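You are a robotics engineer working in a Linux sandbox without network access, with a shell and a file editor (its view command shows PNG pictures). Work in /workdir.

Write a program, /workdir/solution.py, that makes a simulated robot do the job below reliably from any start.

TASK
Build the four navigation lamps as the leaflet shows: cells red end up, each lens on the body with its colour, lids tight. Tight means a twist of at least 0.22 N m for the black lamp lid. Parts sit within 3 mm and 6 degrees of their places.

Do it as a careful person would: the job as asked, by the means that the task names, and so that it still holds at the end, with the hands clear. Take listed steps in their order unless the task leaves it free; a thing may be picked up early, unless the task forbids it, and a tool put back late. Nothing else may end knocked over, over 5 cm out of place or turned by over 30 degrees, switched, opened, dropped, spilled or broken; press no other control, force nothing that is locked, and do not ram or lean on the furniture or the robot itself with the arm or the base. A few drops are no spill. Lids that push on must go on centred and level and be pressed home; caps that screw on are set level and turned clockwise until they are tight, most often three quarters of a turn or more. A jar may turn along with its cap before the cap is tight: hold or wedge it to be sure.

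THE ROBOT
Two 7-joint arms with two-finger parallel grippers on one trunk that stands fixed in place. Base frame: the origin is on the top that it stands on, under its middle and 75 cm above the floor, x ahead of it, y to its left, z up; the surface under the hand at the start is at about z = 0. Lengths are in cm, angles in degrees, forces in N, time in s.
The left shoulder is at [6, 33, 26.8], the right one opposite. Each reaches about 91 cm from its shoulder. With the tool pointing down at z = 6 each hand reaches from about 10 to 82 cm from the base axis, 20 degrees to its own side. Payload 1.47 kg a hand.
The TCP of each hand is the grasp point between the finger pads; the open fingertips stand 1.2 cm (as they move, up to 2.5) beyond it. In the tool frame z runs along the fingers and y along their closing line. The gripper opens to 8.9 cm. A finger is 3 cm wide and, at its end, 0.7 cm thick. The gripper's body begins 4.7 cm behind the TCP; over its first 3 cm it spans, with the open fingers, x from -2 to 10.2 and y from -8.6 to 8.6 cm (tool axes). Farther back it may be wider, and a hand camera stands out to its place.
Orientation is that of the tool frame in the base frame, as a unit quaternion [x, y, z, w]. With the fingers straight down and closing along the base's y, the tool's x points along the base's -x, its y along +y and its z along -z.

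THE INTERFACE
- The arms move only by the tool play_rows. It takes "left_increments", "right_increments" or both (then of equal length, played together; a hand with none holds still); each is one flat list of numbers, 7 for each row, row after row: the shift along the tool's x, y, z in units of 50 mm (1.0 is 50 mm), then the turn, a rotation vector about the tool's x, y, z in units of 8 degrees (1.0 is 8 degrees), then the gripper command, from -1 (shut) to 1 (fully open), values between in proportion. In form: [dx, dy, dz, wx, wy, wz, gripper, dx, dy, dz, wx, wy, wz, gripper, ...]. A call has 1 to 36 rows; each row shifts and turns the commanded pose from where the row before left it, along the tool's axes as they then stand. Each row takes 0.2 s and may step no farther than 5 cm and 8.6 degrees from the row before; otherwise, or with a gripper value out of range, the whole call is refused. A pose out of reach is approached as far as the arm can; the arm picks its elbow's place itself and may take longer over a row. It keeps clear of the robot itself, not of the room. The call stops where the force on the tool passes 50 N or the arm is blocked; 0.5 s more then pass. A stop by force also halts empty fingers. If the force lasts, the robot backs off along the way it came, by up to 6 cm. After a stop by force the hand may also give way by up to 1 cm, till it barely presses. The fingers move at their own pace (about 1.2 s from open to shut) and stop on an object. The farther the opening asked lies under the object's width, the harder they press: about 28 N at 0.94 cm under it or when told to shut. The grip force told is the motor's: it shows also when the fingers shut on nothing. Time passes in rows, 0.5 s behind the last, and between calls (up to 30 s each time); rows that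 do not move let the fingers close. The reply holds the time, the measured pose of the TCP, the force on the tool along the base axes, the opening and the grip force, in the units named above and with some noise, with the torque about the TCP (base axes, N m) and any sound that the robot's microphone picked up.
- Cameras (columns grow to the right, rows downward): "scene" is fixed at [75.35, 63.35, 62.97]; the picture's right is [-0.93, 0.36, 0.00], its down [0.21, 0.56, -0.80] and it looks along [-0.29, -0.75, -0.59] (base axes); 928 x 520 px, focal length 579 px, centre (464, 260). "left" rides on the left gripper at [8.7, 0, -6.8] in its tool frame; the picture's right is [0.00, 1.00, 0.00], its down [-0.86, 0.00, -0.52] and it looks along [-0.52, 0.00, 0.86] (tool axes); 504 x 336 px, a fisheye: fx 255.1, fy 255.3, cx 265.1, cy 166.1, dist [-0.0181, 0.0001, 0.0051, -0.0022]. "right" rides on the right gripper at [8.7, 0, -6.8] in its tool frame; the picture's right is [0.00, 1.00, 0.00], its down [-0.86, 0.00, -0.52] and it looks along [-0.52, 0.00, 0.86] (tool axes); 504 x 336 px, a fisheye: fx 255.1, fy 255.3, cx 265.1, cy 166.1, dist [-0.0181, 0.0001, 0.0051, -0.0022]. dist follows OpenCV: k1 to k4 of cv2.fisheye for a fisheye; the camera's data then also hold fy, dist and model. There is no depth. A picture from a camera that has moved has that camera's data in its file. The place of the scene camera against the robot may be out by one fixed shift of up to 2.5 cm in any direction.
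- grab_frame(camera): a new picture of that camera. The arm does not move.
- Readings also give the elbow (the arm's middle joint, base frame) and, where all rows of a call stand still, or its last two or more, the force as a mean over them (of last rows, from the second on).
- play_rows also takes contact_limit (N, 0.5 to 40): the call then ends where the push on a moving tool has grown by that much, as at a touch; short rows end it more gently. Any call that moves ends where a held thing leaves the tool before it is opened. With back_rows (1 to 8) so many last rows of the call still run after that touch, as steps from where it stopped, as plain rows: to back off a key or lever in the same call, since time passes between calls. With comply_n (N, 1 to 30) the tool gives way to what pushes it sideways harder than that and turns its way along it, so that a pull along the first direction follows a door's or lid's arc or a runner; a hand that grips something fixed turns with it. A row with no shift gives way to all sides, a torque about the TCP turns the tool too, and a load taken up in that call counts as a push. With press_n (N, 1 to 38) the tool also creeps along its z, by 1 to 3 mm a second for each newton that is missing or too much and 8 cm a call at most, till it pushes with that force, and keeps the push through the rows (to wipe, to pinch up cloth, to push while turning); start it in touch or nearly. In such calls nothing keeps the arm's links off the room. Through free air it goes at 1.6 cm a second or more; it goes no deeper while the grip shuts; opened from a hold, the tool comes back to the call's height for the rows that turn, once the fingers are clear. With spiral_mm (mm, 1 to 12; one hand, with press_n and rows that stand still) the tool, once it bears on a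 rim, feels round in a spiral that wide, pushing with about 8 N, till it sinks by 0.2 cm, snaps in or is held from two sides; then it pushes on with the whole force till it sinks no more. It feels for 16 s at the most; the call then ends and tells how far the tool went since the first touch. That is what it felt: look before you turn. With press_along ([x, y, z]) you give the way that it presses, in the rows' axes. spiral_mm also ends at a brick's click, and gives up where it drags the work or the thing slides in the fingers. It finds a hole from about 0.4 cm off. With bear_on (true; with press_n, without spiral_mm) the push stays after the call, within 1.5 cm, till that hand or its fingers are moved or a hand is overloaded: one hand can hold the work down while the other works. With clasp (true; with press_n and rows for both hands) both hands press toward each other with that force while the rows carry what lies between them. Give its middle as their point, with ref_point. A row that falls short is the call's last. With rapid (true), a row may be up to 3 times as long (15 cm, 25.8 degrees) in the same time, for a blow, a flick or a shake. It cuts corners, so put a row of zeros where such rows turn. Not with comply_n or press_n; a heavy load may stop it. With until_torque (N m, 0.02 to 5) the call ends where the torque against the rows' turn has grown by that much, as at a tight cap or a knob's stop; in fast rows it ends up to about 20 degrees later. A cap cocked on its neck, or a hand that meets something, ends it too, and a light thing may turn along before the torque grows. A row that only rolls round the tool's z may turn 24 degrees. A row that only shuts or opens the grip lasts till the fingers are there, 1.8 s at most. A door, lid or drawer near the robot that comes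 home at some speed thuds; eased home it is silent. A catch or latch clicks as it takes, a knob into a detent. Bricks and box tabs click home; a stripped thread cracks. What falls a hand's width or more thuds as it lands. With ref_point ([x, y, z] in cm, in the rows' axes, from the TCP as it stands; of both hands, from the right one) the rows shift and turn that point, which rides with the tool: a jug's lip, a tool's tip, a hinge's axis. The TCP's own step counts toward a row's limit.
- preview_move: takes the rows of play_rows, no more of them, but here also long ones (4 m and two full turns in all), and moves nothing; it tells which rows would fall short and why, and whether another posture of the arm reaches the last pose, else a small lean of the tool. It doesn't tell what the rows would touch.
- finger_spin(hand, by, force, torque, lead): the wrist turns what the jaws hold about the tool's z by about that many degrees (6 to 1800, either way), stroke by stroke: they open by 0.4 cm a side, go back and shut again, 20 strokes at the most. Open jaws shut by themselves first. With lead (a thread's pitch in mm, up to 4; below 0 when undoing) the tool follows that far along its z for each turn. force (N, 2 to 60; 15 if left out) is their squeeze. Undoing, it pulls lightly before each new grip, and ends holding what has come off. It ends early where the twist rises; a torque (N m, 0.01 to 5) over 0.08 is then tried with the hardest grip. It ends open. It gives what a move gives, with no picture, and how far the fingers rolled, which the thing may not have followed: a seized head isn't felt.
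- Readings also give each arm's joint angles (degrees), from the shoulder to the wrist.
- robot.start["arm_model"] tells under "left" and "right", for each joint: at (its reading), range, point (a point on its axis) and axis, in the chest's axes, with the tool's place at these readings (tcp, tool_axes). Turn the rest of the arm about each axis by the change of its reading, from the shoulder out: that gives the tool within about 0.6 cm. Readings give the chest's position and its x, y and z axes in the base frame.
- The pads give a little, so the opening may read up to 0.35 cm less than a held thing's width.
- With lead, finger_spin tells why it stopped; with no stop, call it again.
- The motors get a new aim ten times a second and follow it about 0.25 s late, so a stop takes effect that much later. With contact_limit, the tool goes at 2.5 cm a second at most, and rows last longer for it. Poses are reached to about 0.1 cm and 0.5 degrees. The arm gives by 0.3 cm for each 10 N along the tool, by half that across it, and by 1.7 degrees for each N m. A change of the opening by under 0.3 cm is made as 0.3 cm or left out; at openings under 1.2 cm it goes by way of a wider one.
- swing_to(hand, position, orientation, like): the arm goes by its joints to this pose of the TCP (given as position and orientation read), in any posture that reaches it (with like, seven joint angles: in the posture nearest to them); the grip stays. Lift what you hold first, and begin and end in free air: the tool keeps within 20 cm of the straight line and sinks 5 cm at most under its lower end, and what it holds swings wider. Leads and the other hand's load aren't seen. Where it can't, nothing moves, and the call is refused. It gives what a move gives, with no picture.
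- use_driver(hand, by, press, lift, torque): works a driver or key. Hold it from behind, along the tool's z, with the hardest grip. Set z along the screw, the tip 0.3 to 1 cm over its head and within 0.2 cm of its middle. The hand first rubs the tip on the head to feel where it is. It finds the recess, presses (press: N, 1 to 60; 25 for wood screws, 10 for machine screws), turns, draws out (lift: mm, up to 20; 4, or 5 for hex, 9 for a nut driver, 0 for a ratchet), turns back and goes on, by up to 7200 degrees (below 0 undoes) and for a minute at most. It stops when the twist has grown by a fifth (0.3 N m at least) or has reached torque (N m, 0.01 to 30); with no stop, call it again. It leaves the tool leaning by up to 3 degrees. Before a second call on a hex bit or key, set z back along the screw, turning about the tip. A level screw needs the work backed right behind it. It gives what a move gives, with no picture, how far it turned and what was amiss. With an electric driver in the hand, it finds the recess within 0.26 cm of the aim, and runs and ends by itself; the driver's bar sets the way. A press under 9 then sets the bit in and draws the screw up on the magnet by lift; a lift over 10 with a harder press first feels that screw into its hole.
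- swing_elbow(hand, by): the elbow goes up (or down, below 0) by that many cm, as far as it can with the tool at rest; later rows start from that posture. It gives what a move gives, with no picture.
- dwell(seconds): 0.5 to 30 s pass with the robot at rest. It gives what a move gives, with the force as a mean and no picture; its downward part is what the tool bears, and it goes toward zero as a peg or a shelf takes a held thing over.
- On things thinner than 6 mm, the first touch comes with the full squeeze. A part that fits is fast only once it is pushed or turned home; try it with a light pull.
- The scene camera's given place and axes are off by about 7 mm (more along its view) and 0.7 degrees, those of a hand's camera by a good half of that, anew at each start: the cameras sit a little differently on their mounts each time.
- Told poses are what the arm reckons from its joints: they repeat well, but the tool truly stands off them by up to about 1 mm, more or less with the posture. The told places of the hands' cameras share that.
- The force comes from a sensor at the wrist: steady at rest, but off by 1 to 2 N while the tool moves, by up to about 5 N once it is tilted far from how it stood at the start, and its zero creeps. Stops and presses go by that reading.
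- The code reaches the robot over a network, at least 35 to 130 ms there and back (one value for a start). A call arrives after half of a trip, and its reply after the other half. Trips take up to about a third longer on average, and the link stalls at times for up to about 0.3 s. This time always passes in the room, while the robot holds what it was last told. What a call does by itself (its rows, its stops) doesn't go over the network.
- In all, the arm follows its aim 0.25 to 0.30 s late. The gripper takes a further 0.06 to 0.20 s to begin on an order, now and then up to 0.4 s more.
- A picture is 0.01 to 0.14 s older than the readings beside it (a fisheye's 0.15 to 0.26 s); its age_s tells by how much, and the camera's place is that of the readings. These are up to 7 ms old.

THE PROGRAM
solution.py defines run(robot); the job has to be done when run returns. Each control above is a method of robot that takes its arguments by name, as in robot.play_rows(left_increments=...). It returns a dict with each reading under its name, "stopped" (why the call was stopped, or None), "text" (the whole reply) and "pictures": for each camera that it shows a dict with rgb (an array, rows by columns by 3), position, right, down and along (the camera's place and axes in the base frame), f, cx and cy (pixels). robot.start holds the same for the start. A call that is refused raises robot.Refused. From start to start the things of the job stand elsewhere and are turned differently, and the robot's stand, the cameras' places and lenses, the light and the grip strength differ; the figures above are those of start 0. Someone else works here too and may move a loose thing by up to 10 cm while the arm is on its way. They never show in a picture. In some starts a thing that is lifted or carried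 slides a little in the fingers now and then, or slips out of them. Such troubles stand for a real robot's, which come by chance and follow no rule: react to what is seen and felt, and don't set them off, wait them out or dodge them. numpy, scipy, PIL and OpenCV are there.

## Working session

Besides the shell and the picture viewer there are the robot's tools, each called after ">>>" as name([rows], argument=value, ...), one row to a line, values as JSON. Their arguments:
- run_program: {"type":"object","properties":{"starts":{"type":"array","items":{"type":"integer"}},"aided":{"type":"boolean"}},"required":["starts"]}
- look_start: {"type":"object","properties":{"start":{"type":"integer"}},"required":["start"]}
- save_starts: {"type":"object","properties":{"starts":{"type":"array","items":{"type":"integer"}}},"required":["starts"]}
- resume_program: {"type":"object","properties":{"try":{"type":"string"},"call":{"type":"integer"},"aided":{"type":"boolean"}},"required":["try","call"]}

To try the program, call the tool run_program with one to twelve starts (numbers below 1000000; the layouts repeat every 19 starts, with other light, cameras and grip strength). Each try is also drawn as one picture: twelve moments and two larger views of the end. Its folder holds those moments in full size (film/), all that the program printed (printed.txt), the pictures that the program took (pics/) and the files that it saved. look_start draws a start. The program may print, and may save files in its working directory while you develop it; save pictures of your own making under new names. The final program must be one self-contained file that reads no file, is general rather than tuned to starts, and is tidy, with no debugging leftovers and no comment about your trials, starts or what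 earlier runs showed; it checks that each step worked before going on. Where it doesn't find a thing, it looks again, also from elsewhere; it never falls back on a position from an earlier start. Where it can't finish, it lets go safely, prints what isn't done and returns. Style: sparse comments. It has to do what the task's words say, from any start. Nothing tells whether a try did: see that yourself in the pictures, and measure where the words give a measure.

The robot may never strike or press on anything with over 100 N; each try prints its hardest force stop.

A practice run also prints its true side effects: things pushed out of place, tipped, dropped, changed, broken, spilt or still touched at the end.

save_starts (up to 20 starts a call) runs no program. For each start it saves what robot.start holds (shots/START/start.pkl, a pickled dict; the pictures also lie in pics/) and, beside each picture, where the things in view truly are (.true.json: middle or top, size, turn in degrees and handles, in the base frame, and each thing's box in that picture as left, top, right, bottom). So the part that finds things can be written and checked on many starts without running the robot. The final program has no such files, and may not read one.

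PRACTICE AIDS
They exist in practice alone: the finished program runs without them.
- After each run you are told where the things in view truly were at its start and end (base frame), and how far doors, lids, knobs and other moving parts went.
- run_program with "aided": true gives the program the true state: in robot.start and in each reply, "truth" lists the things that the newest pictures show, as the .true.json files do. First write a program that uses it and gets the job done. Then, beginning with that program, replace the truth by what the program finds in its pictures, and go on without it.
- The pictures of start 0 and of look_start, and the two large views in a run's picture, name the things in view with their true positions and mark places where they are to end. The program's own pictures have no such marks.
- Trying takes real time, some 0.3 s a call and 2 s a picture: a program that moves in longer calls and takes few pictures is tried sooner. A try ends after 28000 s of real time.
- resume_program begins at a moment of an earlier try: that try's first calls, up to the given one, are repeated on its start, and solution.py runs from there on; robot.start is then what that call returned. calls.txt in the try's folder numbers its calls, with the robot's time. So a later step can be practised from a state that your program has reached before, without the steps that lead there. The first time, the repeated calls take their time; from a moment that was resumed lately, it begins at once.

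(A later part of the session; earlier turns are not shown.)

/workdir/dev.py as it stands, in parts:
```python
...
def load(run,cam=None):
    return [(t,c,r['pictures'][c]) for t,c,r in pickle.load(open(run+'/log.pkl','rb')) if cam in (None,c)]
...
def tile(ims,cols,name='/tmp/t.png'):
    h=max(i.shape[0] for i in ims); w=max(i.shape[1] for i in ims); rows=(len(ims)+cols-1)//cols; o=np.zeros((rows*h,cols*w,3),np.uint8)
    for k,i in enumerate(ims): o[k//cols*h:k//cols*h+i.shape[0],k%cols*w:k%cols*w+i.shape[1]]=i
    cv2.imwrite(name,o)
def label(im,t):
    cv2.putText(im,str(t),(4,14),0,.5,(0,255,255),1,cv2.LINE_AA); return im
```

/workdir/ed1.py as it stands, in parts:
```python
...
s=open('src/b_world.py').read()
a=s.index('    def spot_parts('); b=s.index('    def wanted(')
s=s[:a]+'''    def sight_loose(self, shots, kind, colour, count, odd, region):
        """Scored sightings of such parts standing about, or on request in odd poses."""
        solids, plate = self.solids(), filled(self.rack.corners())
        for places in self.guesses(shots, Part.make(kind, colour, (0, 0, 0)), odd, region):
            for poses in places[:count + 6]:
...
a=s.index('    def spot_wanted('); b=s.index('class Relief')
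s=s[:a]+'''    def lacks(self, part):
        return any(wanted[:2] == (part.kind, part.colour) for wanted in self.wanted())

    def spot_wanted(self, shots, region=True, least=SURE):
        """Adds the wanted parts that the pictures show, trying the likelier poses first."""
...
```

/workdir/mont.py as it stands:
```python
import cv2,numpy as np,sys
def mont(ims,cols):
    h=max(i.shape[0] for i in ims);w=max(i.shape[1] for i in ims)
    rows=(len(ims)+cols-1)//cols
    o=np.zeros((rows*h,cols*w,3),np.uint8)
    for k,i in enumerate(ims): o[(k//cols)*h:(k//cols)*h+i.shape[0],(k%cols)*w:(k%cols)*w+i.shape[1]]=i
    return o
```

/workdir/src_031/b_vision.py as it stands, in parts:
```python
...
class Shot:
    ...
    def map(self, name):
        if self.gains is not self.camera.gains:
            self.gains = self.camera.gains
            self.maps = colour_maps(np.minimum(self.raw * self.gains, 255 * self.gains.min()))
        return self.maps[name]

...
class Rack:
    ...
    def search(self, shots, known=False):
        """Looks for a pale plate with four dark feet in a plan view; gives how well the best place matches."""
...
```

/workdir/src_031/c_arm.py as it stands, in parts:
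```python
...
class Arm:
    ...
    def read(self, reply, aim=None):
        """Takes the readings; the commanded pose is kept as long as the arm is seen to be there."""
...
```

>>> run_program(starts=[20,23,26,27,35,36,200,212,21,24,29,33], aided=true)

```text
start 20: the program ran to its end; ended at 1442 s after 793 calls; force stops 0; side effects: none; picture: runs/032_start20/film.png
truly, at the start (base frame, cm): lamp rack middle [58.2, 2.8, 5.5], turned 94.0 degrees; blue cell middle [60.0, -31.5, 3.4], turned 90.0 degrees; blue cell middle [60.0, -26.5, 3.4], turned 90.0 degrees; blue cell middle [60.0, -21.5, 3.4], turned 90.0 degrees; blue cell middle [62.9, -13.2, 3.4], turned -131.0 degrees; blue cell middle [55.0, -31.5, 3.4], turned 90.0 degrees; blue cell middle [55.0, -26.5, 3.4], turned 90.0 degrees; blue cell middle [55.0, -21.5, 3.4], turned 90.0 degrees; blue cell middle [49.0, -13.0, 3.4], turned 95.0 degrees; white led ring middle [49.2, -29.0, 1.6], turned 90.0 degrees; white led ring middle [49.2, -19.0, 1.6], turned 90.0 degrees; white led ring middle [34.6, -24.7, 0.7], turned -30.0 degrees; white led ring middle [42.7, -19.0, 1.6], turned 90.0 degrees; yellow lens middle [51.5, 30.0, 3.2], turned 90.0 degrees; white lens middle [41.0, 21.3, 3.2], turned -6.0 degrees; red lens middle [34.4, 28.9, 2.3], turned -98.0 degrees
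truly, at the end (base frame, cm): lamp rack middle [58.2, 2.8, 5.5], turned 94.0 degrees; yellow lens middle [53.1, -3.6, 7.5], turned 71.0 degrees; white lens middle [52.3, 8.4, 7.5], turned -33.0 degrees; red lens middle [63.1, -2.9, 7.5], turned -23.0 degrees; green lens middle [62.3, 9.1, 7.5], turned 160.0 degrees; black lamp lid middle [63.1, -2.9, 10.7], turned 142.0 degrees; black lamp lid middle [53.1, -3.6, 10.7], turned 137.0 degrees; black lamp lid middle [52.3, 8.4, 10.7], turned 6.0 degrees; black lamp lid middle [62.2, 9.1, 10.7], turned 141.0 degrees; lens board middle [52.5, 30.0, 0.5], turned 90.0 degrees; used spark plug middle [42.6, 69.5, 4.5], turned 0.0 degrees; cell board middle [52.9, -24.2, 1.3], turned 90.0 degrees; spark plug block middle [42.6, 69.5, 1.5], turned 0.0 degrees; plug tester hood middle [18.2, 80.0, 12.7], turned to -0.0 degrees (shut 0.0, open 100.0); lamp leaflet middle [24.5, 2.5, 13.3], turned 90.0 degrees
truly, parts that move: plug tester hood turns from 0 (shut) to 100 (open) degrees: -0 at the start, -0 to -0 on the way, -0 at the end
drops {'cell': 3, 'ring': 3, 'lens': 3, 'lid': 1} failed []
All four lamps are built.
filled 20 {'take': 37, 'search_near': 11, 'search_all': 0, 'find_rack': 6, 'lose': 1, 'set_down': 6, 'push_home': 19} slid 1 left 0 swings 32 cpu 78

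start 23: the program ran to its end; ended at 1689 s after 941 calls; force stops 0; side effects: lamp lid2 on the floor; picture: runs/032_start23/film.png
truly, at the start (base frame, cm): lamp rack middle [56.7, -2.5, 5.5], turned 88.0 degrees; blue cell middle [69.6, -33.0, 2.5], turned 88.0 degrees; blue cell middle [70.6, -28.2, 2.5], turned 76.0 degrees; blue cell middle [66.5, -24.4, 2.5], turned -45.0 degrees; blue cell middle [59.5, -21.9, 3.4], turned 90.0 degrees; blue cell middle [54.5, -36.8, 3.4], turned 90.0 degrees; blue cell middle [54.5, -31.8, 3.4], turned 90.0 degrees; blue cell middle [54.5, -26.8, 3.4], turned 90.0 degrees; blue cell middle [54.5, -21.8, 3.4], turned 90.0 degrees; white led ring middle [48.7, -34.3, 1.6], turned 90.0 degrees; white led ring middle [49.5, -21.1, 1.6], turned 99.0 degrees; white led ring middle [30.8, -28.3, 0.7], turned 57.0 degrees; white led ring middle [42.0, -21.2, 1.6], turned 17.0 degrees; yellow lens middle [51.0, 24.7, 3.2], turned 90.0 degrees; white lens middle [42.5, 15.9, 3.2], turned 90.0 degrees; red lens middle [42.5, 24.7, 3.2], turned 90.0 degrees
truly, at the end (base frame, cm): lamp rack middle [56.6, -2.5, 5.5], turned 88.0 degrees; white led ring middle [51.4, 3.7, 7.7], turned 99.0 degrees; yellow lens middle [50.9, -8.3, 7.5], turned 60.0 degrees; white lens middle [51.4, 3.7, 7.5], turned 92.0 degrees; red lens middle [60.9, -8.7, 7.5], turned 171.0 degrees; green lens middle [61.4, 3.3, 7.5], turned 73.0 degrees; black lamp lid middle [61.4, 3.3, 10.7], turned -108.0 degrees; black lamp lid middle [50.9, -8.3, 10.7], turned 166.0 degrees; black lamp lid middle [60.9, -8.7, 10.7], turned 170.0 degrees; used spark plug middle [39.0, 64.5, 4.5], turned 0.0 degrees; used spark plug middle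 [42.6, 64.5, 4.5], turned 0.0 degrees; spark plug block middle [42.6, 64.5, 1.5], turned 0.0 degrees; cell board middle [52.0, -29.3, 1.3], turned 90.0 degrees; lens board middle [52.0, 24.7, 0.5], turned 90.0 degrees; plug tester hood middle [18.2, 75.0, 12.7], turned to -0.0 degrees (shut 0.0, open 100.0); spark plug tester test key middle [26.6, 77.2, 5.0], slid to -0.0 (shut 0.0, open 0.2)
truly, parts that move: plug tester hood turns from 0 (shut) to 100 (open) degrees: -0 at the start, -0 to -0 on the way, -0 at the end; spark plug tester test key slides from 0 (shut) to 2 (open) mm: -0 at the start, -0 to -0 on the way, -0 at the end
drops {'cell': 4, 'ring': 3, 'lens': 3, 'lid': 4} failed ['lid@1718 ()']
All four lamps are built.
filled 20 {'take': 41, 'search_near': 17, 'search_all': 2, 'find_rack': 12, 'lose': 1, 'set_down': 6, 'push_home': 22} slid 1 left 0 swings 41 cpu 121

start 26: the program ran to its end; ended at 1891 s after 1080 calls; force stops 0; side effects: lamp cell2 on the floor; picture: runs/032_start26/film.png
truly, at the start (base frame, cm): lamp rack middle [57.2, -7.3, 5.5], turned 90.0 degrees; blue cell middle [60.0, -41.5, 3.4], turned 90.0 degrees; blue cell middle [60.0, -36.5, 3.4], turned 90.0 degrees; blue cell middle [60.0, -31.5, 3.4], turned 90.0 degrees; blue cell middle [60.0, -26.5, 3.4], turned 90.0 degrees; blue cell middle [55.0, -41.5, 3.4], turned 90.0 degrees; blue cell middle [55.0, -36.5, 3.4], turned 90.0 degrees; blue cell middle [55.0, -31.5, 3.4], turned 90.0 degrees; blue cell middle [58.1, -22.4, 3.4], turned 85.0 degrees; white led ring middle [49.2, -39.0, 1.6], turned 90.0 degrees; white led ring middle [49.2, -29.0, 1.6], turned 90.0 degrees; white led ring middle [42.7, -39.0, 1.6], turned 90.0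 degrees; white led ring middle [38.4, -27.1, 1.2], turned -36.0 degrees; yellow lens middle [51.5, 20.0, 3.2], turned 90.0 degrees; white lens middle [40.3, 13.6, 3.2], turned 176.0 degrees; red lens middle [27.5, 28.5, 2.3], turned 53.0 degrees
truly, at the end (base frame, cm): lamp rack middle [57.2, -7.3, 5.5], turned 90.0 degrees; yellow lens middle [51.7, -13.3, 7.5], turned 56.0 degrees; white lens middle [51.7, -1.3, 7.5], turned -180.0 degrees; red lens middle [61.7, -13.4, 7.5], turned 124.0 degrees; green lens middle [61.7, -1.3, 7.5], turned 99.0 degrees; black lamp lid middle [51.7, -1.3, 10.7], turned -19.0 degrees; black lamp lid middle [61.7, -1.3, 10.7], turned -178.0 degrees; black lamp lid middle [51.7, -13.3, 10.7], turned 69.0 degrees; black lamp lid middle [61.7, -13.3, 10.7], turned 157.0 degrees; used spark plug middle [39.0, 59.5, 4.5], turned 0.0 degrees; used spark plug middle [42.6, 59.5, 4.5], turned 0.0 degrees; spark plug block middle [42.6, 59.5, 1.5], turned 0.0 degrees; plug tester hood middle [18.2, 70.0, 12.7], turned to -0.0 degrees (shut 0.0, open 100.0); cell board middle [52.5, -34.0, 1.3], turned 90.0 degrees; spark plug tester test key middle [26.6, 72.2, 5.0], slid to -0.0 (shut 0.0, open 0.2); spark plug tester middle [20.5, 70.0, 6.8], turned 90.0 degrees
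truly, parts that move: plug tester hood turns from 0 (shut) to 100 (open) degrees: -0 at the start, -0 to -0 on the way, -0 at the end; spark plug tester test key slides from 0 (shut) to 2 (open) mm: -0 at the start, -0 to -0 on the way, -0 at the end
drops {'cell': 3, 'ring': 3, 'lens': 4, 'lid': 2} failed ['cell@744 ()']
All four lamps are built.
filled 20 {'take': 45, 'search_near': 18, 'search_all': 3, 'find_rack': 11, 'lose': 2, 'set_down': 10, 'push_home': 21} slid 4 left 2 swings 52 cpu 105

start 27: the program ran to its end; ended at 2100 s after 1113 calls; force stops 0; side effects: none; picture: runs/032_start27/film.png
truly, at the start (base frame, cm): lamp rack middle [60.9, -1.8, 5.5], turned 87.0 degrees; blue cell middle [60.0, -36.5, 3.4], turned 90.0 degrees; blue cell middle [60.0, -31.5, 3.4], turned 90.0 degrees; blue cell middle [60.0, -26.5, 3.4], turned 90.0 degrees; blue cell middle [60.0, -21.5, 3.4], turned 90.0 degrees; blue cell middle [55.0, -36.5, 3.4], turned 90.0 degrees; blue cell middle [55.0, -31.5, 3.4], turned 90.0 degrees; blue cell middle [55.0, -26.5, 3.4], turned 90.0 degrees; blue cell middle [55.0, -21.5, 3.4], turned 90.0 degrees; white led ring middle [49.2, -34.0, 1.6], turned 90.0 degrees; white led ring middle [49.1, -22.2, 1.6], turned -139.0 degrees; white led ring middle [41.7, -17.5, 1.6], turned 29.0 degrees; white led ring middle [42.7, -24.0, 1.6], turned 90.0 degrees; yellow lens middle [51.5, 25.0, 3.2], turned 90.0 degrees; white lens middle [38.9, 12.1, 2.8], turned -44.0 degrees; red lens middle [43.0, 25.0, 3.2], turned 90.0 degrees
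truly, at the end (base frame, cm): lamp rack middle [60.9, -1.7, 5.5], turned 87.0 degrees; white led ring middle [53.3, 0.7, 3.1], turned 43.0 degrees; yellow lens middle [55.1, -7.4, 7.5], turned 60.0 degrees; white lens middle [55.7, 4.5, 7.5], turned -42.0 degrees; red lens middle [65.1, -7.9, 7.5], turned 179.0 degrees; green lens middle [65.7, 4.0, 7.5], turned 4.0 degrees; black lamp lid middle [55.1, -7.5, 10.7], turned -94.0 degrees; black lamp lid middle [65.7, 4.0, 10.7], turned 174.0 degrees; black lamp lid middle [55.7, 4.5, 10.7], turned -179.0 degrees; black lamp lid middle [65.1, -7.9, 10.7], turned 135.0 degrees; spark plug block middle [42.6, 64.5, 1.5], turned 0.0 degrees; cell board middle [52.5, -29.0, 1.3], turned 90.0 degrees; lens board middle [52.5, 25.0, 0.5], turned 90.0 degrees; plug tester hood middle [18.2, 75.0, 12.7], turned to -0.0 degrees (shut 0.0, open 100.0); spark plug tester middle [20.5, 75.0, 6.8], turned 90.0 degrees; lamp leaflet middle [24.5, -2.5, 13.3], turned 90.0 degrees
truly, parts that move: plug tester hood turns from 0 (shut) to 100 (open) degrees: -0 at the start, -0 to -0 on the way, -0 at the end
drops {'cell': 6, 'ring': 2, 'lens': 3, 'lid': 2} failed ['ring@1324 ()']
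All four lamps are built.
filled 20 {'take': 51, 'search_near': 18, 'search_all': 3, 'find_rack': 13, 'lose': 5, 'set_down': 11, 'push_home': 21} slid 0 left 0 swings 48 cpu 163

start 35: the program ran to its end; ended at 2081 s after 1164 calls; force stops 0; side effects: lamp cell1 on the floor; picture: runs/032_start35/film.png
truly, at the start (base frame, cm): lamp rack middle [51.0, -13.0, 5.5], turned 88.0 degrees; blue cell middle [55.0, -46.5, 3.4], turned 90.0 degrees; blue cell middle [55.0, -41.5, 3.4], turned 90.0 degrees; blue cell middle [55.0, -36.5, 3.4], turned 90.0 degrees; blue cell middle [55.0, -31.5, 3.4], turned 90.0 degrees; blue cell middle [50.0, -46.5, 3.4], turned 90.0 degrees; blue cell middle [50.0, -41.5, 3.4], turned 90.0 degrees; blue cell middle [50.0, -36.5, 3.4], turned 90.0 degrees; blue cell middle [43.1, -27.6, 3.4], turned -139.0 degrees; white led ring middle [44.2, -44.0, 1.6], turned 90.0 degrees; white led ring middle [44.2, -34.0, 1.6], turned 90.0 degrees; white led ring middle [27.7, -41.1, 0.7], turned 54.0 degrees; white led ring middle [31.7, -31.3, 0.7], turned 82.0 degrees; yellow lens middle [46.5, 15.0, 3.2], turned 90.0 degrees; white lens middle [26.4, 21.6, 2.3], turned -108.0 degrees; red lens middle [38.0, 15.0, 3.2], turned 90.0 degrees
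truly, at the end (base frame, cm): lamp rack middle [51.0, -12.9, 5.5], turned 88.0 degrees; yellow lens middle [45.3, -18.8, 7.5], turned 60.0 degrees; white lens middle [45.6, -6.7, 7.5], turned -160.0 degrees; red lens middle [55.3, -19.0, 7.5], turned 18.0 degrees; green lens middle [55.6, -7.1, 7.5], turned 94.0 degrees; black lamp lid middle [45.3, -18.8, 10.7], turned 168.0 degrees; black lamp lid middle [55.6, -7.0, 10.7], turned -167.0 degrees; black lamp lid middle [45.6, -6.8, 10.7], turned -9.0 degrees; black lamp lid middle [55.3, -19.0, 10.7], turned 167.0 degrees; used spark plug middle [34.0, 54.5, 4.5], turned 0.0 degrees; used spark plug middle [37.6, 54.5, 4.5], turned 0.0 degrees; spark plug block middle [37.6, 54.5, 1.5], turned 0.0 degrees; cell board middle [47.7, -39.0, 1.3], turned 89.0 degrees; plug tester hood middle [13.2, 65.0, 12.7], turned to -0.0 degrees (shut 0.0, open 100.0); spark plug tester test key middle [21.6, 67.2, 5.0], slid to -0.0 (shut 0.0, open 0.2); spark plug tester middle [15.5, 65.0, 6.8], turned 90.0 degrees
truly, parts that move: plug tester hood turns from 0 (shut) to 100 (open) degrees: -0 at the start, -0 to -0 on the way, -0 at the end; spark plug tester test key slides from 0 (shut) to 2 (open) mm: -0 at the start, -0 to -0 on the way, -0 at the end
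drops {'cell': 6, 'ring': 3, 'lens': 4, 'lid': 3} failed ['cell@1018 ()']
All four lamps are built.
filled 20 {'take': 50, 'search_near': 25, 'search_all': 3, 'find_rack': 19, 'lose': 0, 'set_down': 12, 'push_home': 20} slid 0 left 0 swings 54 cpu 120

start 36: the program ran to its end; ended at 2320 s after 1322 calls; force stops 0; side effects: lamp cell1 on the floor; picture: runs/032_start36/film.png
truly, at the start (base frame, cm): lamp rack middle [56.5, -8.0, 5.5], turned 87.0 degrees; blue cell middle [70.9, -32.7, 2.5], turned 15.0 degrees; blue cell middle [68.4, -28.6, 2.5], turned -165.0 degrees; blue cell middle [60.0, -31.5, 3.4], turned 90.0 degrees; blue cell middle [60.0, -26.5, 3.4], turned 90.0 degrees; blue cell middle [55.0, -41.5, 3.4], turned 90.0 degrees; blue cell middle [55.0, -36.5, 3.4], turned 90.0 degrees; blue cell middle [55.0, -31.5, 3.4], turned 90.0 degrees; blue cell middle [55.0, -26.5, 3.4], turned 90.0 degrees; white led ring middle [49.2, -39.0, 1.6], turned 90.0 degrees; white led ring middle [49.2, -29.0, 1.6], turned 90.0 degrees; white led ring middle [34.8, -43.0, 0.7], turned -66.0 degrees; white led ring middle [40.3, -23.4, 1.6], turned 37.0 degrees; yellow lens middle [51.5, 20.0, 3.2], turned 90.0 degrees; white lens middle [43.0, 11.2, 3.2], turned 90.0 degrees; red lens middle [43.0, 20.0, 3.2], turned 90.0 degrees
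truly, at the end (base frame, cm): lamp rack middle [56.5, -8.0, 5.5], turned 87.0 degrees; white led ring middle [51.3, -1.7, 7.7], turned 121.0 degrees; yellow lens middle [50.7, -13.8, 7.5], turned 53.0 degrees; white lens middle [51.3, -1.7, 7.5], turned 94.0 degrees; red lens middle [60.7, -14.2, 7.5], turned -55.0 degrees; green lens middle [61.4, -2.2, 7.5], turned 91.0 degrees; black lamp lid middle [60.7, -14.2, 10.7], turned 142.0 degrees; black lamp lid middle [50.7, -13.7, 10.7], turned -110.0 degrees; black lamp lid middle [59.1, -7.6, 2.2], turned -151.0 degrees; black lamp lid middle [61.3, -2.2, 10.7], turned -144.0 degrees; used spark plug middle [39.0, 59.5, 4.5], turned 0.0 degrees; used spark plug middle [42.6, 59.5, 4.5], turned 0.0 degrees; spark plug block middle [42.6, 59.5, 1.5], turned 0.0 degrees; plug tester hood middle [18.2, 70.0, 12.7], turned to -0.0 degrees (shut 0.0, open 100.0); cell board middle [52.5, -34.0, 1.3], turned 90.0 degrees; spark plug tester test key middle [26.6, 72.2, 5.0], slid to -0.0 (shut 0.0, open 0.2)
truly, parts that move: plug tester hood turns from 0 (shut) to 100 (open) degrees: -0 at the start, -0 to -0 on the way, -0 at the end; spark plug tester test key slides from 0 (shut) to 2 (open) mm: -0 at the start, -0 to -0 on the way, -0 at the end
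drops {'cell': 6, 'ring': 3, 'lens': 3, 'lid': 3} failed ['cell@1173 ()', 'lid@2388 (lid[59.03, -7.61, 1.83]/[-0.026, -0.047, 0.999])']
All four lamps are built.
filled 20 {'take': 56, 'search_near': 32, 'search_all': 3, 'find_rack': 25, 'lose': 2, 'set_down': 12, 'push_home': 26} slid 4 left 3 swings 53 cpu 141

start 200: the program ran to its end; ended at 1981 s after 1120 calls; force stops 0; side effects: none; picture: runs/032_start200/film.png
truly, at the start (base frame, cm): lamp rack middle [56.0, 7.5, 5.5], turned 90.0 degrees; blue cell middle [60.0, -26.5, 3.4], turned 90.0 degrees; blue cell middle [69.1, -20.7, 2.5], turned -170.0 degrees; blue cell middle [68.6, -16.0, 0.7], turned 88.0 degrees; blue cell middle [60.0, -11.5, 3.4], turned 90.0 degrees; blue cell middle [55.0, -26.5, 3.4], turned 90.0 degrees; blue cell middle [55.0, -21.5, 3.4], turned 90.0 degrees; blue cell middle [55.0, -16.5, 3.4], turned 90.0 degrees; blue cell middle [57.6, -7.8, 3.4], turned 33.0 degrees; white led ring middle [49.2, -24.0, 1.6], turned 90.0 degrees; white led ring middle [48.4, -12.3, 1.6], turned -175.0 degrees; white led ring middle [30.7, -24.2, 0.7], turned 114.0 degrees; white led ring middle [34.1, -18.0, 0.7], turned 89.0 degrees; yellow lens middle [51.5, 35.0, 3.2], turned 90.0 degrees; white lens middle [43.0, 26.2, 3.2], turned 90.0 degrees; red lens middle [43.0, 35.0, 3.2], turned 90.0 degrees
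truly, at the end (base frame, cm): lamp rack middle [56.0, 7.5, 5.5], turned 90.0 degrees; yellow lens middle [50.5, 1.5, 7.5], turned 47.0 degrees; white lens middle [50.4, 13.4, 7.5], turned 75.0 degrees; red lens middle [60.5, 1.6, 7.5], turned 131.0 degrees; green lens middle [60.4, 13.5, 7.5], turned 159.0 degrees; black lamp lid middle [60.4, 13.5, 10.7], turned 152.0 degrees; black lamp lid middle [50.4, 13.5, 10.7], turned 168.0 degrees; black lamp lid middle [50.5, 1.5, 10.7], turned 173.0 degrees; black lamp lid middle [60.5, 1.5, 10.7], turned -179.0 degrees; lens board middle [52.5, 35.0, 0.5], turned 90.0 degrees; lamp leaflet middle [26.6, 7.8, 13.3], turned 90.0 degrees; cell board middle [52.5, -19.0, 1.3], turned 90.0 degrees; trolling motor tiller middle [34.4, -81.3, 5.6], turned to -35.0 degrees (shut -35.0, open 35.0)
truly, parts that move: trolling motor tiller turns from -35 (shut) to 35 (open) degrees: -35 at the start, -35 to -35 on the way, -35 at the end
drops {'cell': 4, 'ring': 4, 'lens': 3, 'lid': 4} failed []
All four lamps are built.
filled 20 {'take': 52, 'search_near': 19, 'search_all': 1, 'find_rack': 13, 'lose': 0, 'set_down': 14, 'push_home': 20} slid 4 left 1 swings 56 cpu 115

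start 212: the program ran to its end; ended at 2004 s after 1071 calls; force stops 0; side effects: none; picture: runs/032_start212/film.png
truly, at the start (base frame, cm): lamp rack middle [52.8, -1.8, 5.5], turned 88.0 degrees; blue cell middle [55.0, -36.5, 3.4], turned 90.0 degrees; blue cell middle [55.0, -31.5, 3.4], turned 90.0 degrees; blue cell middle [55.0, -26.5, 3.4], turned 90.0 degrees; blue cell middle [55.0, -21.5, 3.4], turned 90.0 degrees; blue cell middle [50.0, -36.5, 3.4], turned 90.0 degrees; blue cell middle [50.0, -31.5, 3.4], turned 90.0 degrees; blue cell middle [50.0, -26.5, 3.4], turned 90.0 degrees; blue cell middle [50.0, -21.5, 3.4], turned 90.0 degrees; white led ring middle [44.2, -34.0, 1.6], turned 90.0 degrees; white led ring middle [43.4, -19.5, 1.6], turned 73.0 degrees; white led ring middle [28.9, -36.4, 0.7], turned -84.0 degrees; white led ring middle [33.6, -20.6, 1.3], turned 65.0 degrees; yellow lens middle [46.5, 25.0, 3.2], turned 90.0 degrees; white lens middle [38.0, 16.2, 3.2], turned 90.0 degrees; red lens middle [25.3, 25.5, 2.3], turned -120.0 degrees
truly, at the end (base frame, cm): lamp rack middle [52.7, -1.7, 5.5], turned 88.0 degrees; white led ring middle [47.3, 4.4, 7.7], turned 81.0 degrees; yellow lens middle [47.1, -7.6, 7.5], turned 57.0 degrees; white lens middle [47.3, 4.4, 7.5], turned 94.0 degrees; red lens middle [57.1, -7.9, 7.5], turned 161.0 degrees; green lens middle [57.4, 4.1, 7.5], turned 89.0 degrees; black lamp lid middle [57.4, 4.1, 10.7], turned 171.0 degrees; black lamp lid middle [47.0, -7.6, 10.7], turned -161.0 degrees; black lamp lid middle [47.4, 4.4, 10.7], turned -65.0 degrees; black lamp lid middle [57.0, -7.9, 10.7], turned 167.0 degrees; used spark plug middle [34.0, 64.5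, 4.5], turned 0.0 degrees; used spark plug middle [37.6, 64.5, 4.5], turned 0.0 degrees; cell board middle [47.5, -29.0, 1.3], turned 90.0 degrees; spark plug block middle [37.6, 64.5, 1.5], turned 0.0 degrees; lens board middle [47.5, 25.0, 0.5], turned 90.0 degrees; plug tester hood middle [13.2, 75.0, 12.7], turned to -0.0 degrees (shut 0.0, open 100.0)
truly, parts that move: plug tester hood turns from 0 (shut) to 100 (open) degrees: -0 at the start, -0 to -0 on the way, -0 at the end
drops {'cell': 4, 'ring': 3, 'lens': 3, 'lid': 4} failed []
All four lamps are built.
filled 20 {'take': 51, 'search_near': 16, 'search_all': 1, 'find_rack': 10, 'lose': 2, 'set_down': 14, 'push_home': 20} slid 2 left 1 swings 47 cpu 119

start 21: the program ran to its end; ended at 1657 s after 900 calls; force stops 0; side effects: none; picture: runs/032_start21/film.png
truly, at the start (base frame, cm): lamp rack middle [55.0, -3.2, 5.5], turned 89.0 degrees; blue cell middle [60.0, -36.5, 3.4], turned 90.0 degrees; blue cell middle [60.0, -31.5, 3.4], turned 90.0 degrees; blue cell middle [60.0, -26.5, 3.4], turned 90.0 degrees; blue cell middle [60.0, -21.5, 3.4], turned 90.0 degrees; blue cell middle [55.0, -36.5, 3.4], turned 90.0 degrees; blue cell middle [55.0, -31.5, 3.4], turned 90.0 degrees; blue cell middle [55.0, -26.5, 3.4], turned 90.0 degrees; blue cell middle [55.0, -21.5, 3.4], turned 90.0 degrees; white led ring middle [49.2, -34.0, 1.6], turned 90.0 degrees; white led ring middle [49.2, -24.0, 1.6], turned 90.0 degrees; white led ring middle [33.4, -40.1, 0.7], turned -14.0 degrees; white led ring middle [38.4, -18.5, 1.2], turned -23.0 degrees; yellow lens middle [51.5, 25.0, 3.2], turned 90.0 degrees; white lens middle [43.0, 16.2, 3.2], turned 90.0 degrees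; red lens middle [43.0, 25.0, 3.2], turned 90.0 degrees
truly, at the end (base frame, cm): lamp rack middle [55.0, -3.2, 5.5], turned 89.0 degrees; white led ring middle [49.6, 3.0, 7.7], turned 113.0 degrees; yellow lens middle [49.3, -9.1, 7.5], turned 33.0 degrees; white lens middle [49.7, 2.9, 7.5], turned 87.0 degrees; red lens middle [59.4, -9.3, 7.5], turned 169.0 degrees; green lens middle [59.7, 2.6, 7.5], turned -109.0 degrees; black lamp lid middle [49.3, -9.1, 10.7], turned -148.0 degrees; black lamp lid middle [59.2, -3.0, 2.2], turned -65.0 degrees; black lamp lid middle [59.3, -9.3, 10.7], turned 141.0 degrees; black lamp lid middle [59.6, 2.7, 10.7], turned 165.0 degrees; used spark plug middle [39.0, 64.5, 4.5], turned 0.0 degrees; used spark plug middle [42.6, 64.5, 4.5], turned 0.0 degrees; spark plug block middle [42.6, 64.5, 1.5], turned 0.0 degrees; cell board middle [52.5, -29.0, 1.3], turned 90.0 degrees; lens board middle [52.5, 25.0, 0.5], turned 90.0 degrees; plug tester hood middle [18.2, 75.0, 12.7], turned to -0.0 degrees (shut 0.0, open 100.0)
truly, parts that move: plug tester hood turns from 0 (shut) to 100 (open) degrees: -0 at the start, -0 to -0 on the way, -0 at the end
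drops {'cell': 6, 'ring': 3, 'lens': 3, 'lid': 3} failed ['lid@1670 (lid[59.28, -3.01, 2.31]/[0.021, 0.053, -0.998])']
All four lamps are built.
filled 20 {'take': 42, 'search_near': 19, 'search_all': 1, 'find_rack': 13, 'lose': 1, 'set_down': 7, 'push_home': 19} slid 0 left 0 swings 25 cpu 114

start 24: the program ran to its end; ended at 1921 s after 1098 calls; force stops 0; side effects: none; picture: runs/032_start24/film.png
truly, at the start (base frame, cm): lamp rack middle [57.6, 7.2, 5.5], turned -177.0 degrees; blue cell middle [69.7, -17.6, 2.5], turned -164.0 degrees; blue cell middle [60.0, -21.5, 3.4], turned 90.0 degrees; blue cell middle [66.6, -18.8, 2.5], turned -79.0 degrees; blue cell middle [60.0, -11.5, 3.4], turned 90.0 degrees; blue cell middle [55.0, -26.5, 3.4], turned 90.0 degrees; blue cell middle [55.0, -21.5, 3.4], turned 90.0 degrees; blue cell middle [55.0, -16.5, 3.4], turned 90.0 degrees; blue cell middle [55.0, -11.5, 3.4], turned 90.0 degrees; white led ring middle [49.2, -24.0, 1.6], turned 90.0 degrees; white led ring middle [49.2, -10.8, 1.6], turned 141.0 degrees; white led ring middle [42.7, -24.0, 1.6], turned 90.0 degrees; white led ring middle [33.8, -25.8, 0.7], turned 80.0 degrees; yellow lens middle [51.5, 35.0, 3.2], turned 90.0 degrees; white lens middle [40.1, 24.2, 3.2], turned 77.0 degrees; red lens middle [20.8, 35.5, 2.3], turned -58.0 degrees
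truly, at the end (base frame, cm): lamp rack middle [57.5, 7.2, 5.5], turned -177.0 degrees; yellow lens middle [63.8, 2.0, 7.5], turned 59.0 degrees; white lens middle [51.8, 1.5, 7.5], turned 56.0 degrees; red lens middle [63.3, 12.0, 7.5], turned 53.0 degrees; green lens middle [51.2, 11.4, 7.5], turned 75.0 degrees; black lamp lid middle [51.8, 1.4, 10.7], turned 180.0 degrees; black lamp lid middle [63.8, 2.0, 10.7], turned 155.0 degrees; black lamp lid middle [63.2, 12.0, 10.7], turned -180.0 degrees; black lamp lid middle [51.2, 11.4, 10.7], turned -13.0 degrees; lens board middle [52.5, 35.0, 0.5], turned 90.0 degrees; lamp leaflet middle [22.9, 7.2, 13.3], turned 83.0 degrees; used spark plug middle [39.0, 74.5, 4.5], turned 0.0 degrees; cell board middle [52.5, -19.0, 1.3], turned 90.0 degrees; used spark plug middle [42.6, 74.5, 4.5], turned 0.0 degrees; spark plug block middle [42.6, 74.5, 1.5], turned 0.0 degrees; trolling motor tiller middle [34.4, -81.3, 5.6], turned to -35.0 degrees (shut -35.0, open 35.0)
truly, parts that move: trolling motor tiller turns from -35 (shut) to 35 (open) degrees: -35 at the start, -35 to -35 on the way, -35 at the end
drops {'cell': 5, 'ring': 1, 'lens': 4, 'lid': 4} failed []
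All four lamps are built.
filled 20 {'take': 51, 'search_near': 17, 'search_all': 0, 'find_rack': 11, 'lose': 0, 'set_down': 14, 'push_home': 19} slid 2 left 3 swings 88 cpu 92

start 29: the program ran to its end; ended at 1574 s after 893 calls; force stops 0; side effects: none; picture: runs/032_start29/film.png
truly, at the start (base frame, cm): lamp rack middle [56.0, 7.5, 5.5], turned 90.0 degrees; blue cell middle [60.0, -26.5, 3.4], turned 90.0 degrees; blue cell middle [69.1, -20.7, 2.5], turned -170.0 degrees; blue cell middle [68.6, -16.0, 0.7], turned 88.0 degrees; blue cell middle [60.0, -11.5, 3.4], turned 90.0 degrees; blue cell middle [55.0, -26.5, 3.4], turned 90.0 degrees; blue cell middle [55.0, -21.5, 3.4], turned 90.0 degrees; blue cell middle [55.0, -16.5, 3.4], turned 90.0 degrees; blue cell middle [57.6, -7.8, 3.4], turned 33.0 degrees; white led ring middle [49.2, -24.0, 1.6], turned 90.0 degrees; white led ring middle [48.4, -12.3, 1.6], turned -175.0 degrees; white led ring middle [30.7, -24.2, 0.7], turned 114.0 degrees; white led ring middle [34.1, -18.0, 0.7], turned 89.0 degrees; yellow lens middle [51.5, 35.0, 3.2], turned 90.0 degrees; white lens middle [43.0, 26.2, 3.2], turned 90.0 degrees; red lens middle [43.0, 35.0, 3.2], turned 90.0 degrees
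truly, at the end (base frame, cm): lamp rack middle [56.0, 7.5, 5.5], turned 90.0 degrees; white led ring middle [50.5, 13.4, 7.7], turned 54.0 degrees; yellow lens middle [50.6, 1.5, 7.5], turned 64.0 degrees; white lens middle [50.5, 13.5, 7.5], turned 73.0 degrees; red lens middle [60.5, 1.5, 7.5], turned 65.0 degrees; green lens middle [60.6, 13.5, 7.5], turned 163.0 degrees; black lamp lid middle [50.5, 1.5, 10.7], turned 132.0 degrees; black lamp lid middle [50.5, 13.5, 10.7], turned 16.0 degrees; black lamp lid middle [60.5, 13.5, 10.7], turned -112.0 degrees; black lamp lid middle [60.5, 1.5, 10.7], turned 170.0 degrees; lens board middle [52.5, 35.0, 0.5], turned 90.0 degrees; lamp leaflet middle [26.6, 7.8, 13.3], turned 90.0 degrees; used spark plug middle [39.0, 74.5, 4.5], turned 0.0 degrees; cell board middle [52.5, -19.0, 1.3], turned 90.0 degrees; used spark plug middle [42.6, 74.5, 4.5], turned 0.0 degrees; spark plug block middle [42.6, 74.5, 1.5], turned 0.0 degrees
drops {'cell': 5, 'ring': 3, 'lens': 3, 'lid': 3} failed []
All four lamps are built.
filled 20 {'take': 42, 'search_near': 15, 'search_all': 0, 'find_rack': 11, 'lose': 1, 'set_down': 8, 'push_home': 21} slid 2 left 0 swings 32 cpu 83

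start 33: the program ran to its end; ended at 1994 s after 1102 calls; force stops 0; side effects: none; picture: runs/032_start33/film.png
truly, at the start (base frame, cm): lamp rack middle [54.7, -2.8, 5.5], turned 91.0 degrees; blue cell middle [60.0, -36.5, 3.4], turned 90.0 degrees; blue cell middle [60.0, -31.5, 3.4], turned 90.0 degrees; blue cell middle [60.0, -26.5, 3.4], turned 90.0 degrees; blue cell middle [60.0, -21.5, 3.4], turned 90.0 degrees; blue cell middle [55.0, -36.5, 3.4], turned 90.0 degrees; blue cell middle [55.0, -31.5, 3.4], turned 90.0 degrees; blue cell middle [55.0, -26.5, 3.4], turned 90.0 degrees; blue cell middle [53.8, -17.3, 3.4], turned 20.0 degrees; white led ring middle [49.2, -34.0, 1.6], turned 90.0 degrees; white led ring middle [50.4, -22.9, 1.6], turned -143.0 degrees; white led ring middle [32.5, -34.9, 0.7], turned -167.0 degrees; white led ring middle [42.2, -20.4, 1.6], turned 114.0 degrees; yellow lens middle [51.5, 25.0, 3.2], turned 90.0 degrees; white lens middle [39.5, 15.4, 3.2], turned 65.0 degrees; red lens middle [43.0, 25.0, 3.2], turned 90.0 degrees
truly, at the end (base frame, cm): lamp rack middle [54.7, -2.7, 5.5], turned 91.0 degrees; yellow lens middle [49.3, -8.8, 7.5], turned 41.0 degrees; white lens middle [49.1, 3.1, 7.5], turned 71.0 degrees; red lens middle [59.2, -8.8, 7.5], turned 136.0 degrees; green lens middle [59.2, 3.3, 7.5], turned 72.0 degrees; black lamp lid middle [59.2, -8.7, 10.7], turned 165.0 degrees; black lamp lid middle [59.1, 3.3, 10.7], turned -174.0 degrees; black lamp lid middle [49.2, -8.8, 10.7], turned 178.0 degrees; black lamp lid middle [49.1, 3.2, 10.7], turned -163.0 degrees; spark plug block middle [42.6, 64.5, 1.5], turned 0.0 degrees; cell board middle [52.5, -29.0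, 1.3], turned 90.0 degrees; lens board middle [52.5, 25.0, 0.5], turned 90.0 degrees; plug tester hood middle [18.2, 75.0, 12.7], turned to -0.0 degrees (shut 0.0, open 100.0); spark plug tester test key middle [26.6, 77.2, 5.0], slid to -0.0 (shut 0.0, open 0.2); spark plug tester middle [20.5, 75.0, 6.8], turned 90.0 degrees; lamp leaflet middle [24.5, -2.5, 13.3], turned 90.0 degrees
truly, parts that move: plug tester hood turns from 0 (shut) to 100 (open) degrees: -0 at the start, -0 to -0 on the way, -0 at the end; spark plug tester test key slides from 0 (shut) to 2 (open) mm: -0 at the start, -0 to -0 on the way, -0 at the end
drops {'cell': 6, 'ring': 3, 'lens': 3, 'lid': 4} failed []
All four lamps are built.
filled 20 {'take': 58, 'search_near': 18, 'search_all': 0, 'find_rack': 15, 'lose': 1, 'set_down': 19, 'push_home': 20} slid 0 left 0 swings 26 cpu 95
```

```bash
cd /workdir && cat leaf2.py | head -30; python leaf2.py 032 2>&1 | cut -c1-220 | head -30
```

```text
import cv2,glob,numpy as np,sys,json,re
# when did the leaflet move? tracks its printed face in the film frames
for run in [r for a in sys.argv[1:] for r in sorted(glob.glob('runs/%s*'%a))]:
    fs=sorted(glob.glob(run+'/film/[0-9]*s.png')); ims=[cv2.imread(f,0) for f in fs]
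    c=json.load(open(sorted(glob.glob(run+'/pics/*scene.json'))[0])); R=np.array([c['right'],c['down'],c['along']]); 
    try: g=np.load(run+'/ground.npy')
    except: g=None
    if g is not None:
        i,j=np.nonzero((g>3)&(g<20)); P=np.c_[10+.25*i,-66+.25*j,g[i,j]]
    else:
        P=np.array([(x,y,(33-x)*1.8) for x in np.arange(22,31,.2) for y in np.arange(-10,14,.2)])
    q=(P-c['position'])@R.T; uv=(q[:,:2]/q[:,2:]*c['f']+(c['cx'],c['cy']))*ims[0].shape[1]/(2*c['cx'])
    m=np.zeros_like(ims[0]); cv2.fillConvexPoly(m,cv2.convexHull(uv.astype(np.int32)),255); m=cv2.erode(m,np.ones((15,15),np.uint8))
    p0=cv2.goodFeaturesToTrack(ims[0],200,0.02,4,mask=m); o=[]
    if p0 is None: print(run,'none'); continue
    for f,im in zip(fs[1:],ims[1:]):
        p1,st,err=cv2.calcOpticalFlowPyrLK(ims[0],im,p0,None,winSize=(15,15)); ok=(st[:,0]>0)&(err[:,0]<np.percentile(err[st>0],40))
        o.append((f.split('_')[-1][:-4],np.median(np.linalg.norm((p1-p0)[ok,0],axis=1))))
    print(run[5:],'L%d'%(int(run.split('start')[1])%19),' '.join('%s:%.1f'%x for x in o) if o[-1][1]>0.4 else 'still')
032_start20 L1 still
032_start200 L10 still
032_start21 L2 57s:55.8 94s:23.2 172s:62.9 274s:40.8 379s:58.3 589s:45.4 765s:65.1 943s:23.3 1162s:35.1 1363s:18.2 1657s:23.0
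032_start212 L3 58s:0.1 111s:0.2 193s:0.1 300s:0.1 468s:0.2 719s:0.3 887s:0.1 1099s:0.2 1356s:0.5 1669s:0.5 2004s:0.5
032_start23 L4 still
032_start24 L5 56s:0.7 118s:0.2 191s:0.2 304s:0.7 476s:0.6 666s:40.8 862s:1.0 1066s:3.8 1318s:26.0 1637s:12.2 1921s:2.5
032_start26 L7 still
032_start27 L8 still
032_start29 L10 51s:56.2 91s:0.6 172s:0.3 246s:13.4 383s:48.1 527s:0.5 767s:0.5 898s:0.6 1107s:0.5 1292s:0.6 1574s:0.5
032_start33 L14 still
032_start35 L16 still
032_start36 L17 still
```

```bash
cd /workdir && python - <<'E'
import pickle,re
log=pickle.load(open('runs/032_start24/log.pkl','rb')); T=open('runs/032_start24/notes.txt').read().split('\n')
last=None
for n,e in enumerate(log):
    for t in e['truth'] or []:
        if 'leaflet' in t['name']:
            k=(tuple(t['centre']),t.get('turn'),t.get('turned'))
            if k!=last:
                ln=[i for i,l in enumerate(T,1) if re.search(r'#\d+ shot%d$'%n,l)][0]
                print(n,ln,k,'prev seen',pn if last else None); last=k
            pn=n
E
```

```text
(no output)
```

```bash
cd /workdir && python - <<'E'
import pickle,re,numpy as np,cv2,glob
from dev import *
fs=sorted(glob.glob('runs/032_start24/film/[0-9]*s.png')); print([f.split('/')[-1] for f in fs])
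ims=[label(cv2.resize(cv2.imread(f),None,fx=.45,fy=.45,interpolation=cv2.INTER_AREA),f.split('_')[-1]) for f in fs]
tile(ims,3,'v/a.png')
T=open('runs/032_start24/notes.txt').read().split('\n')
for i,l in enumerate(T,1):
    m=re.search(r'#\d+ (\w) t(\d+) P\[([-\d.]+), ([-\d.]+), ([-\d.]+)\] y(-?\d+) l(\d+).*F \[(.*?)\]',l)
    if m:
        x,y,z=map(float,m.group(3,4,5)); F=np.array(m.group(8).split(),float)
        if x<40 and -22<y<32 and z<20 and np.linalg.norm(F)>2.0: print(i,l.strip()[:130])
E
```

```text
['00_0s.png', '01_56s.png', '02_118s.png', '03_191s.png', '04_304s.png', '05_476s.png', '06_666s.png', '07_862s.png', '08_1066s.png', '09_1318s.png', '10_1637s.png', '11_1921s.png']
```

View /workdir/v/a.png

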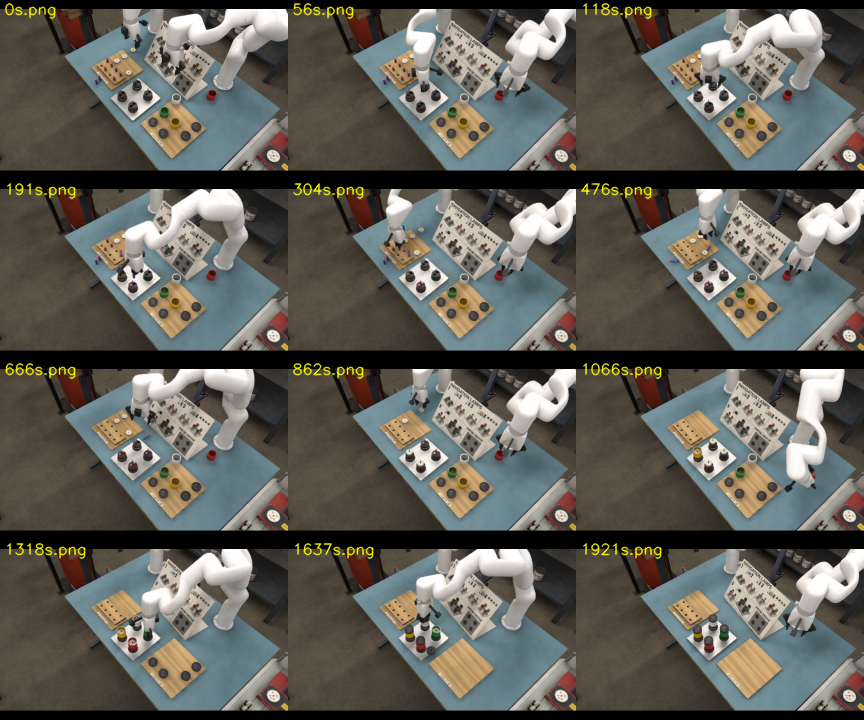

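```bash
cd /workdir && ls && wc -l src/*.py && cat mk.sh
```

```text
camlist.py
cmap.py
conf_t.py
conf_v.py
cover.py
dbg.py
det.py
det2.py
det3.py
det4.py
det5.py
dev.py
dims.py
dims2.py
ed1.py
end_t.py
err_t.py
ev.py
feas2_t.py
feas_t.py
fit1.py
flip_t.py
foc_t.py
g1.py
g2.py
grip.py
hold_t.py
hv.py
ik_t.py
jt.py
leaf2.py
leaf_t.py
lid2_t.py
lid3_t.py
lid4_t.py
lid_t.py
lidtruth.py
miss2_t.py
miss_t.py
mk.sh
mont.py
ms.py
nl.py
pics
plan_t.py
pos_t.py
prof.py
push_t.py
ref_t.py
ring2_t.py
ring3_t.py
ring_t.py
runs
sh.py
shape_t.py
shots
sk.py
solution.py
solution_024.py
src
src_014
src_021
src_029
src_030
src_031
start0
stats.py
sub.py
t1.py
t2.py
t3.py
tilt_t.py
v
well_t.py
   198 src/a_core.py
   517 src/b_vision.py
   229 src/b_world.py
   236 src/c_arm.py
   186 src/d_plan.py
   434 src/e_job.py
    20 src/x1.py
    23 src/x2.py
    14 src/x3.py
    44 src/x4.py
    31 src/x5.py
    20 src/x6.py
    23 src/x7.py
    35 src/x8.py
    10 src/x9.py
    45 src/x_base.py
    23 src/x_drop.py
    37 src/x_drop2.py
    23 src/x_flip.py
    83 src/z_dev.py
  2231 total
#!/bin/sh
# usage: mk.sh [final] ; builds solution.py
cd /workdir; F="src/a_core.py src/b_vision.py src/b_world.py src/c_arm.py src/d_plan.py src/e_job.py"
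if [ "$1" = final ]; then cat $F > solution.py; else cat $F src/z_dev.py $1 > solution.py; fi
python -c "import solution" && rm -rf __pycache__
```

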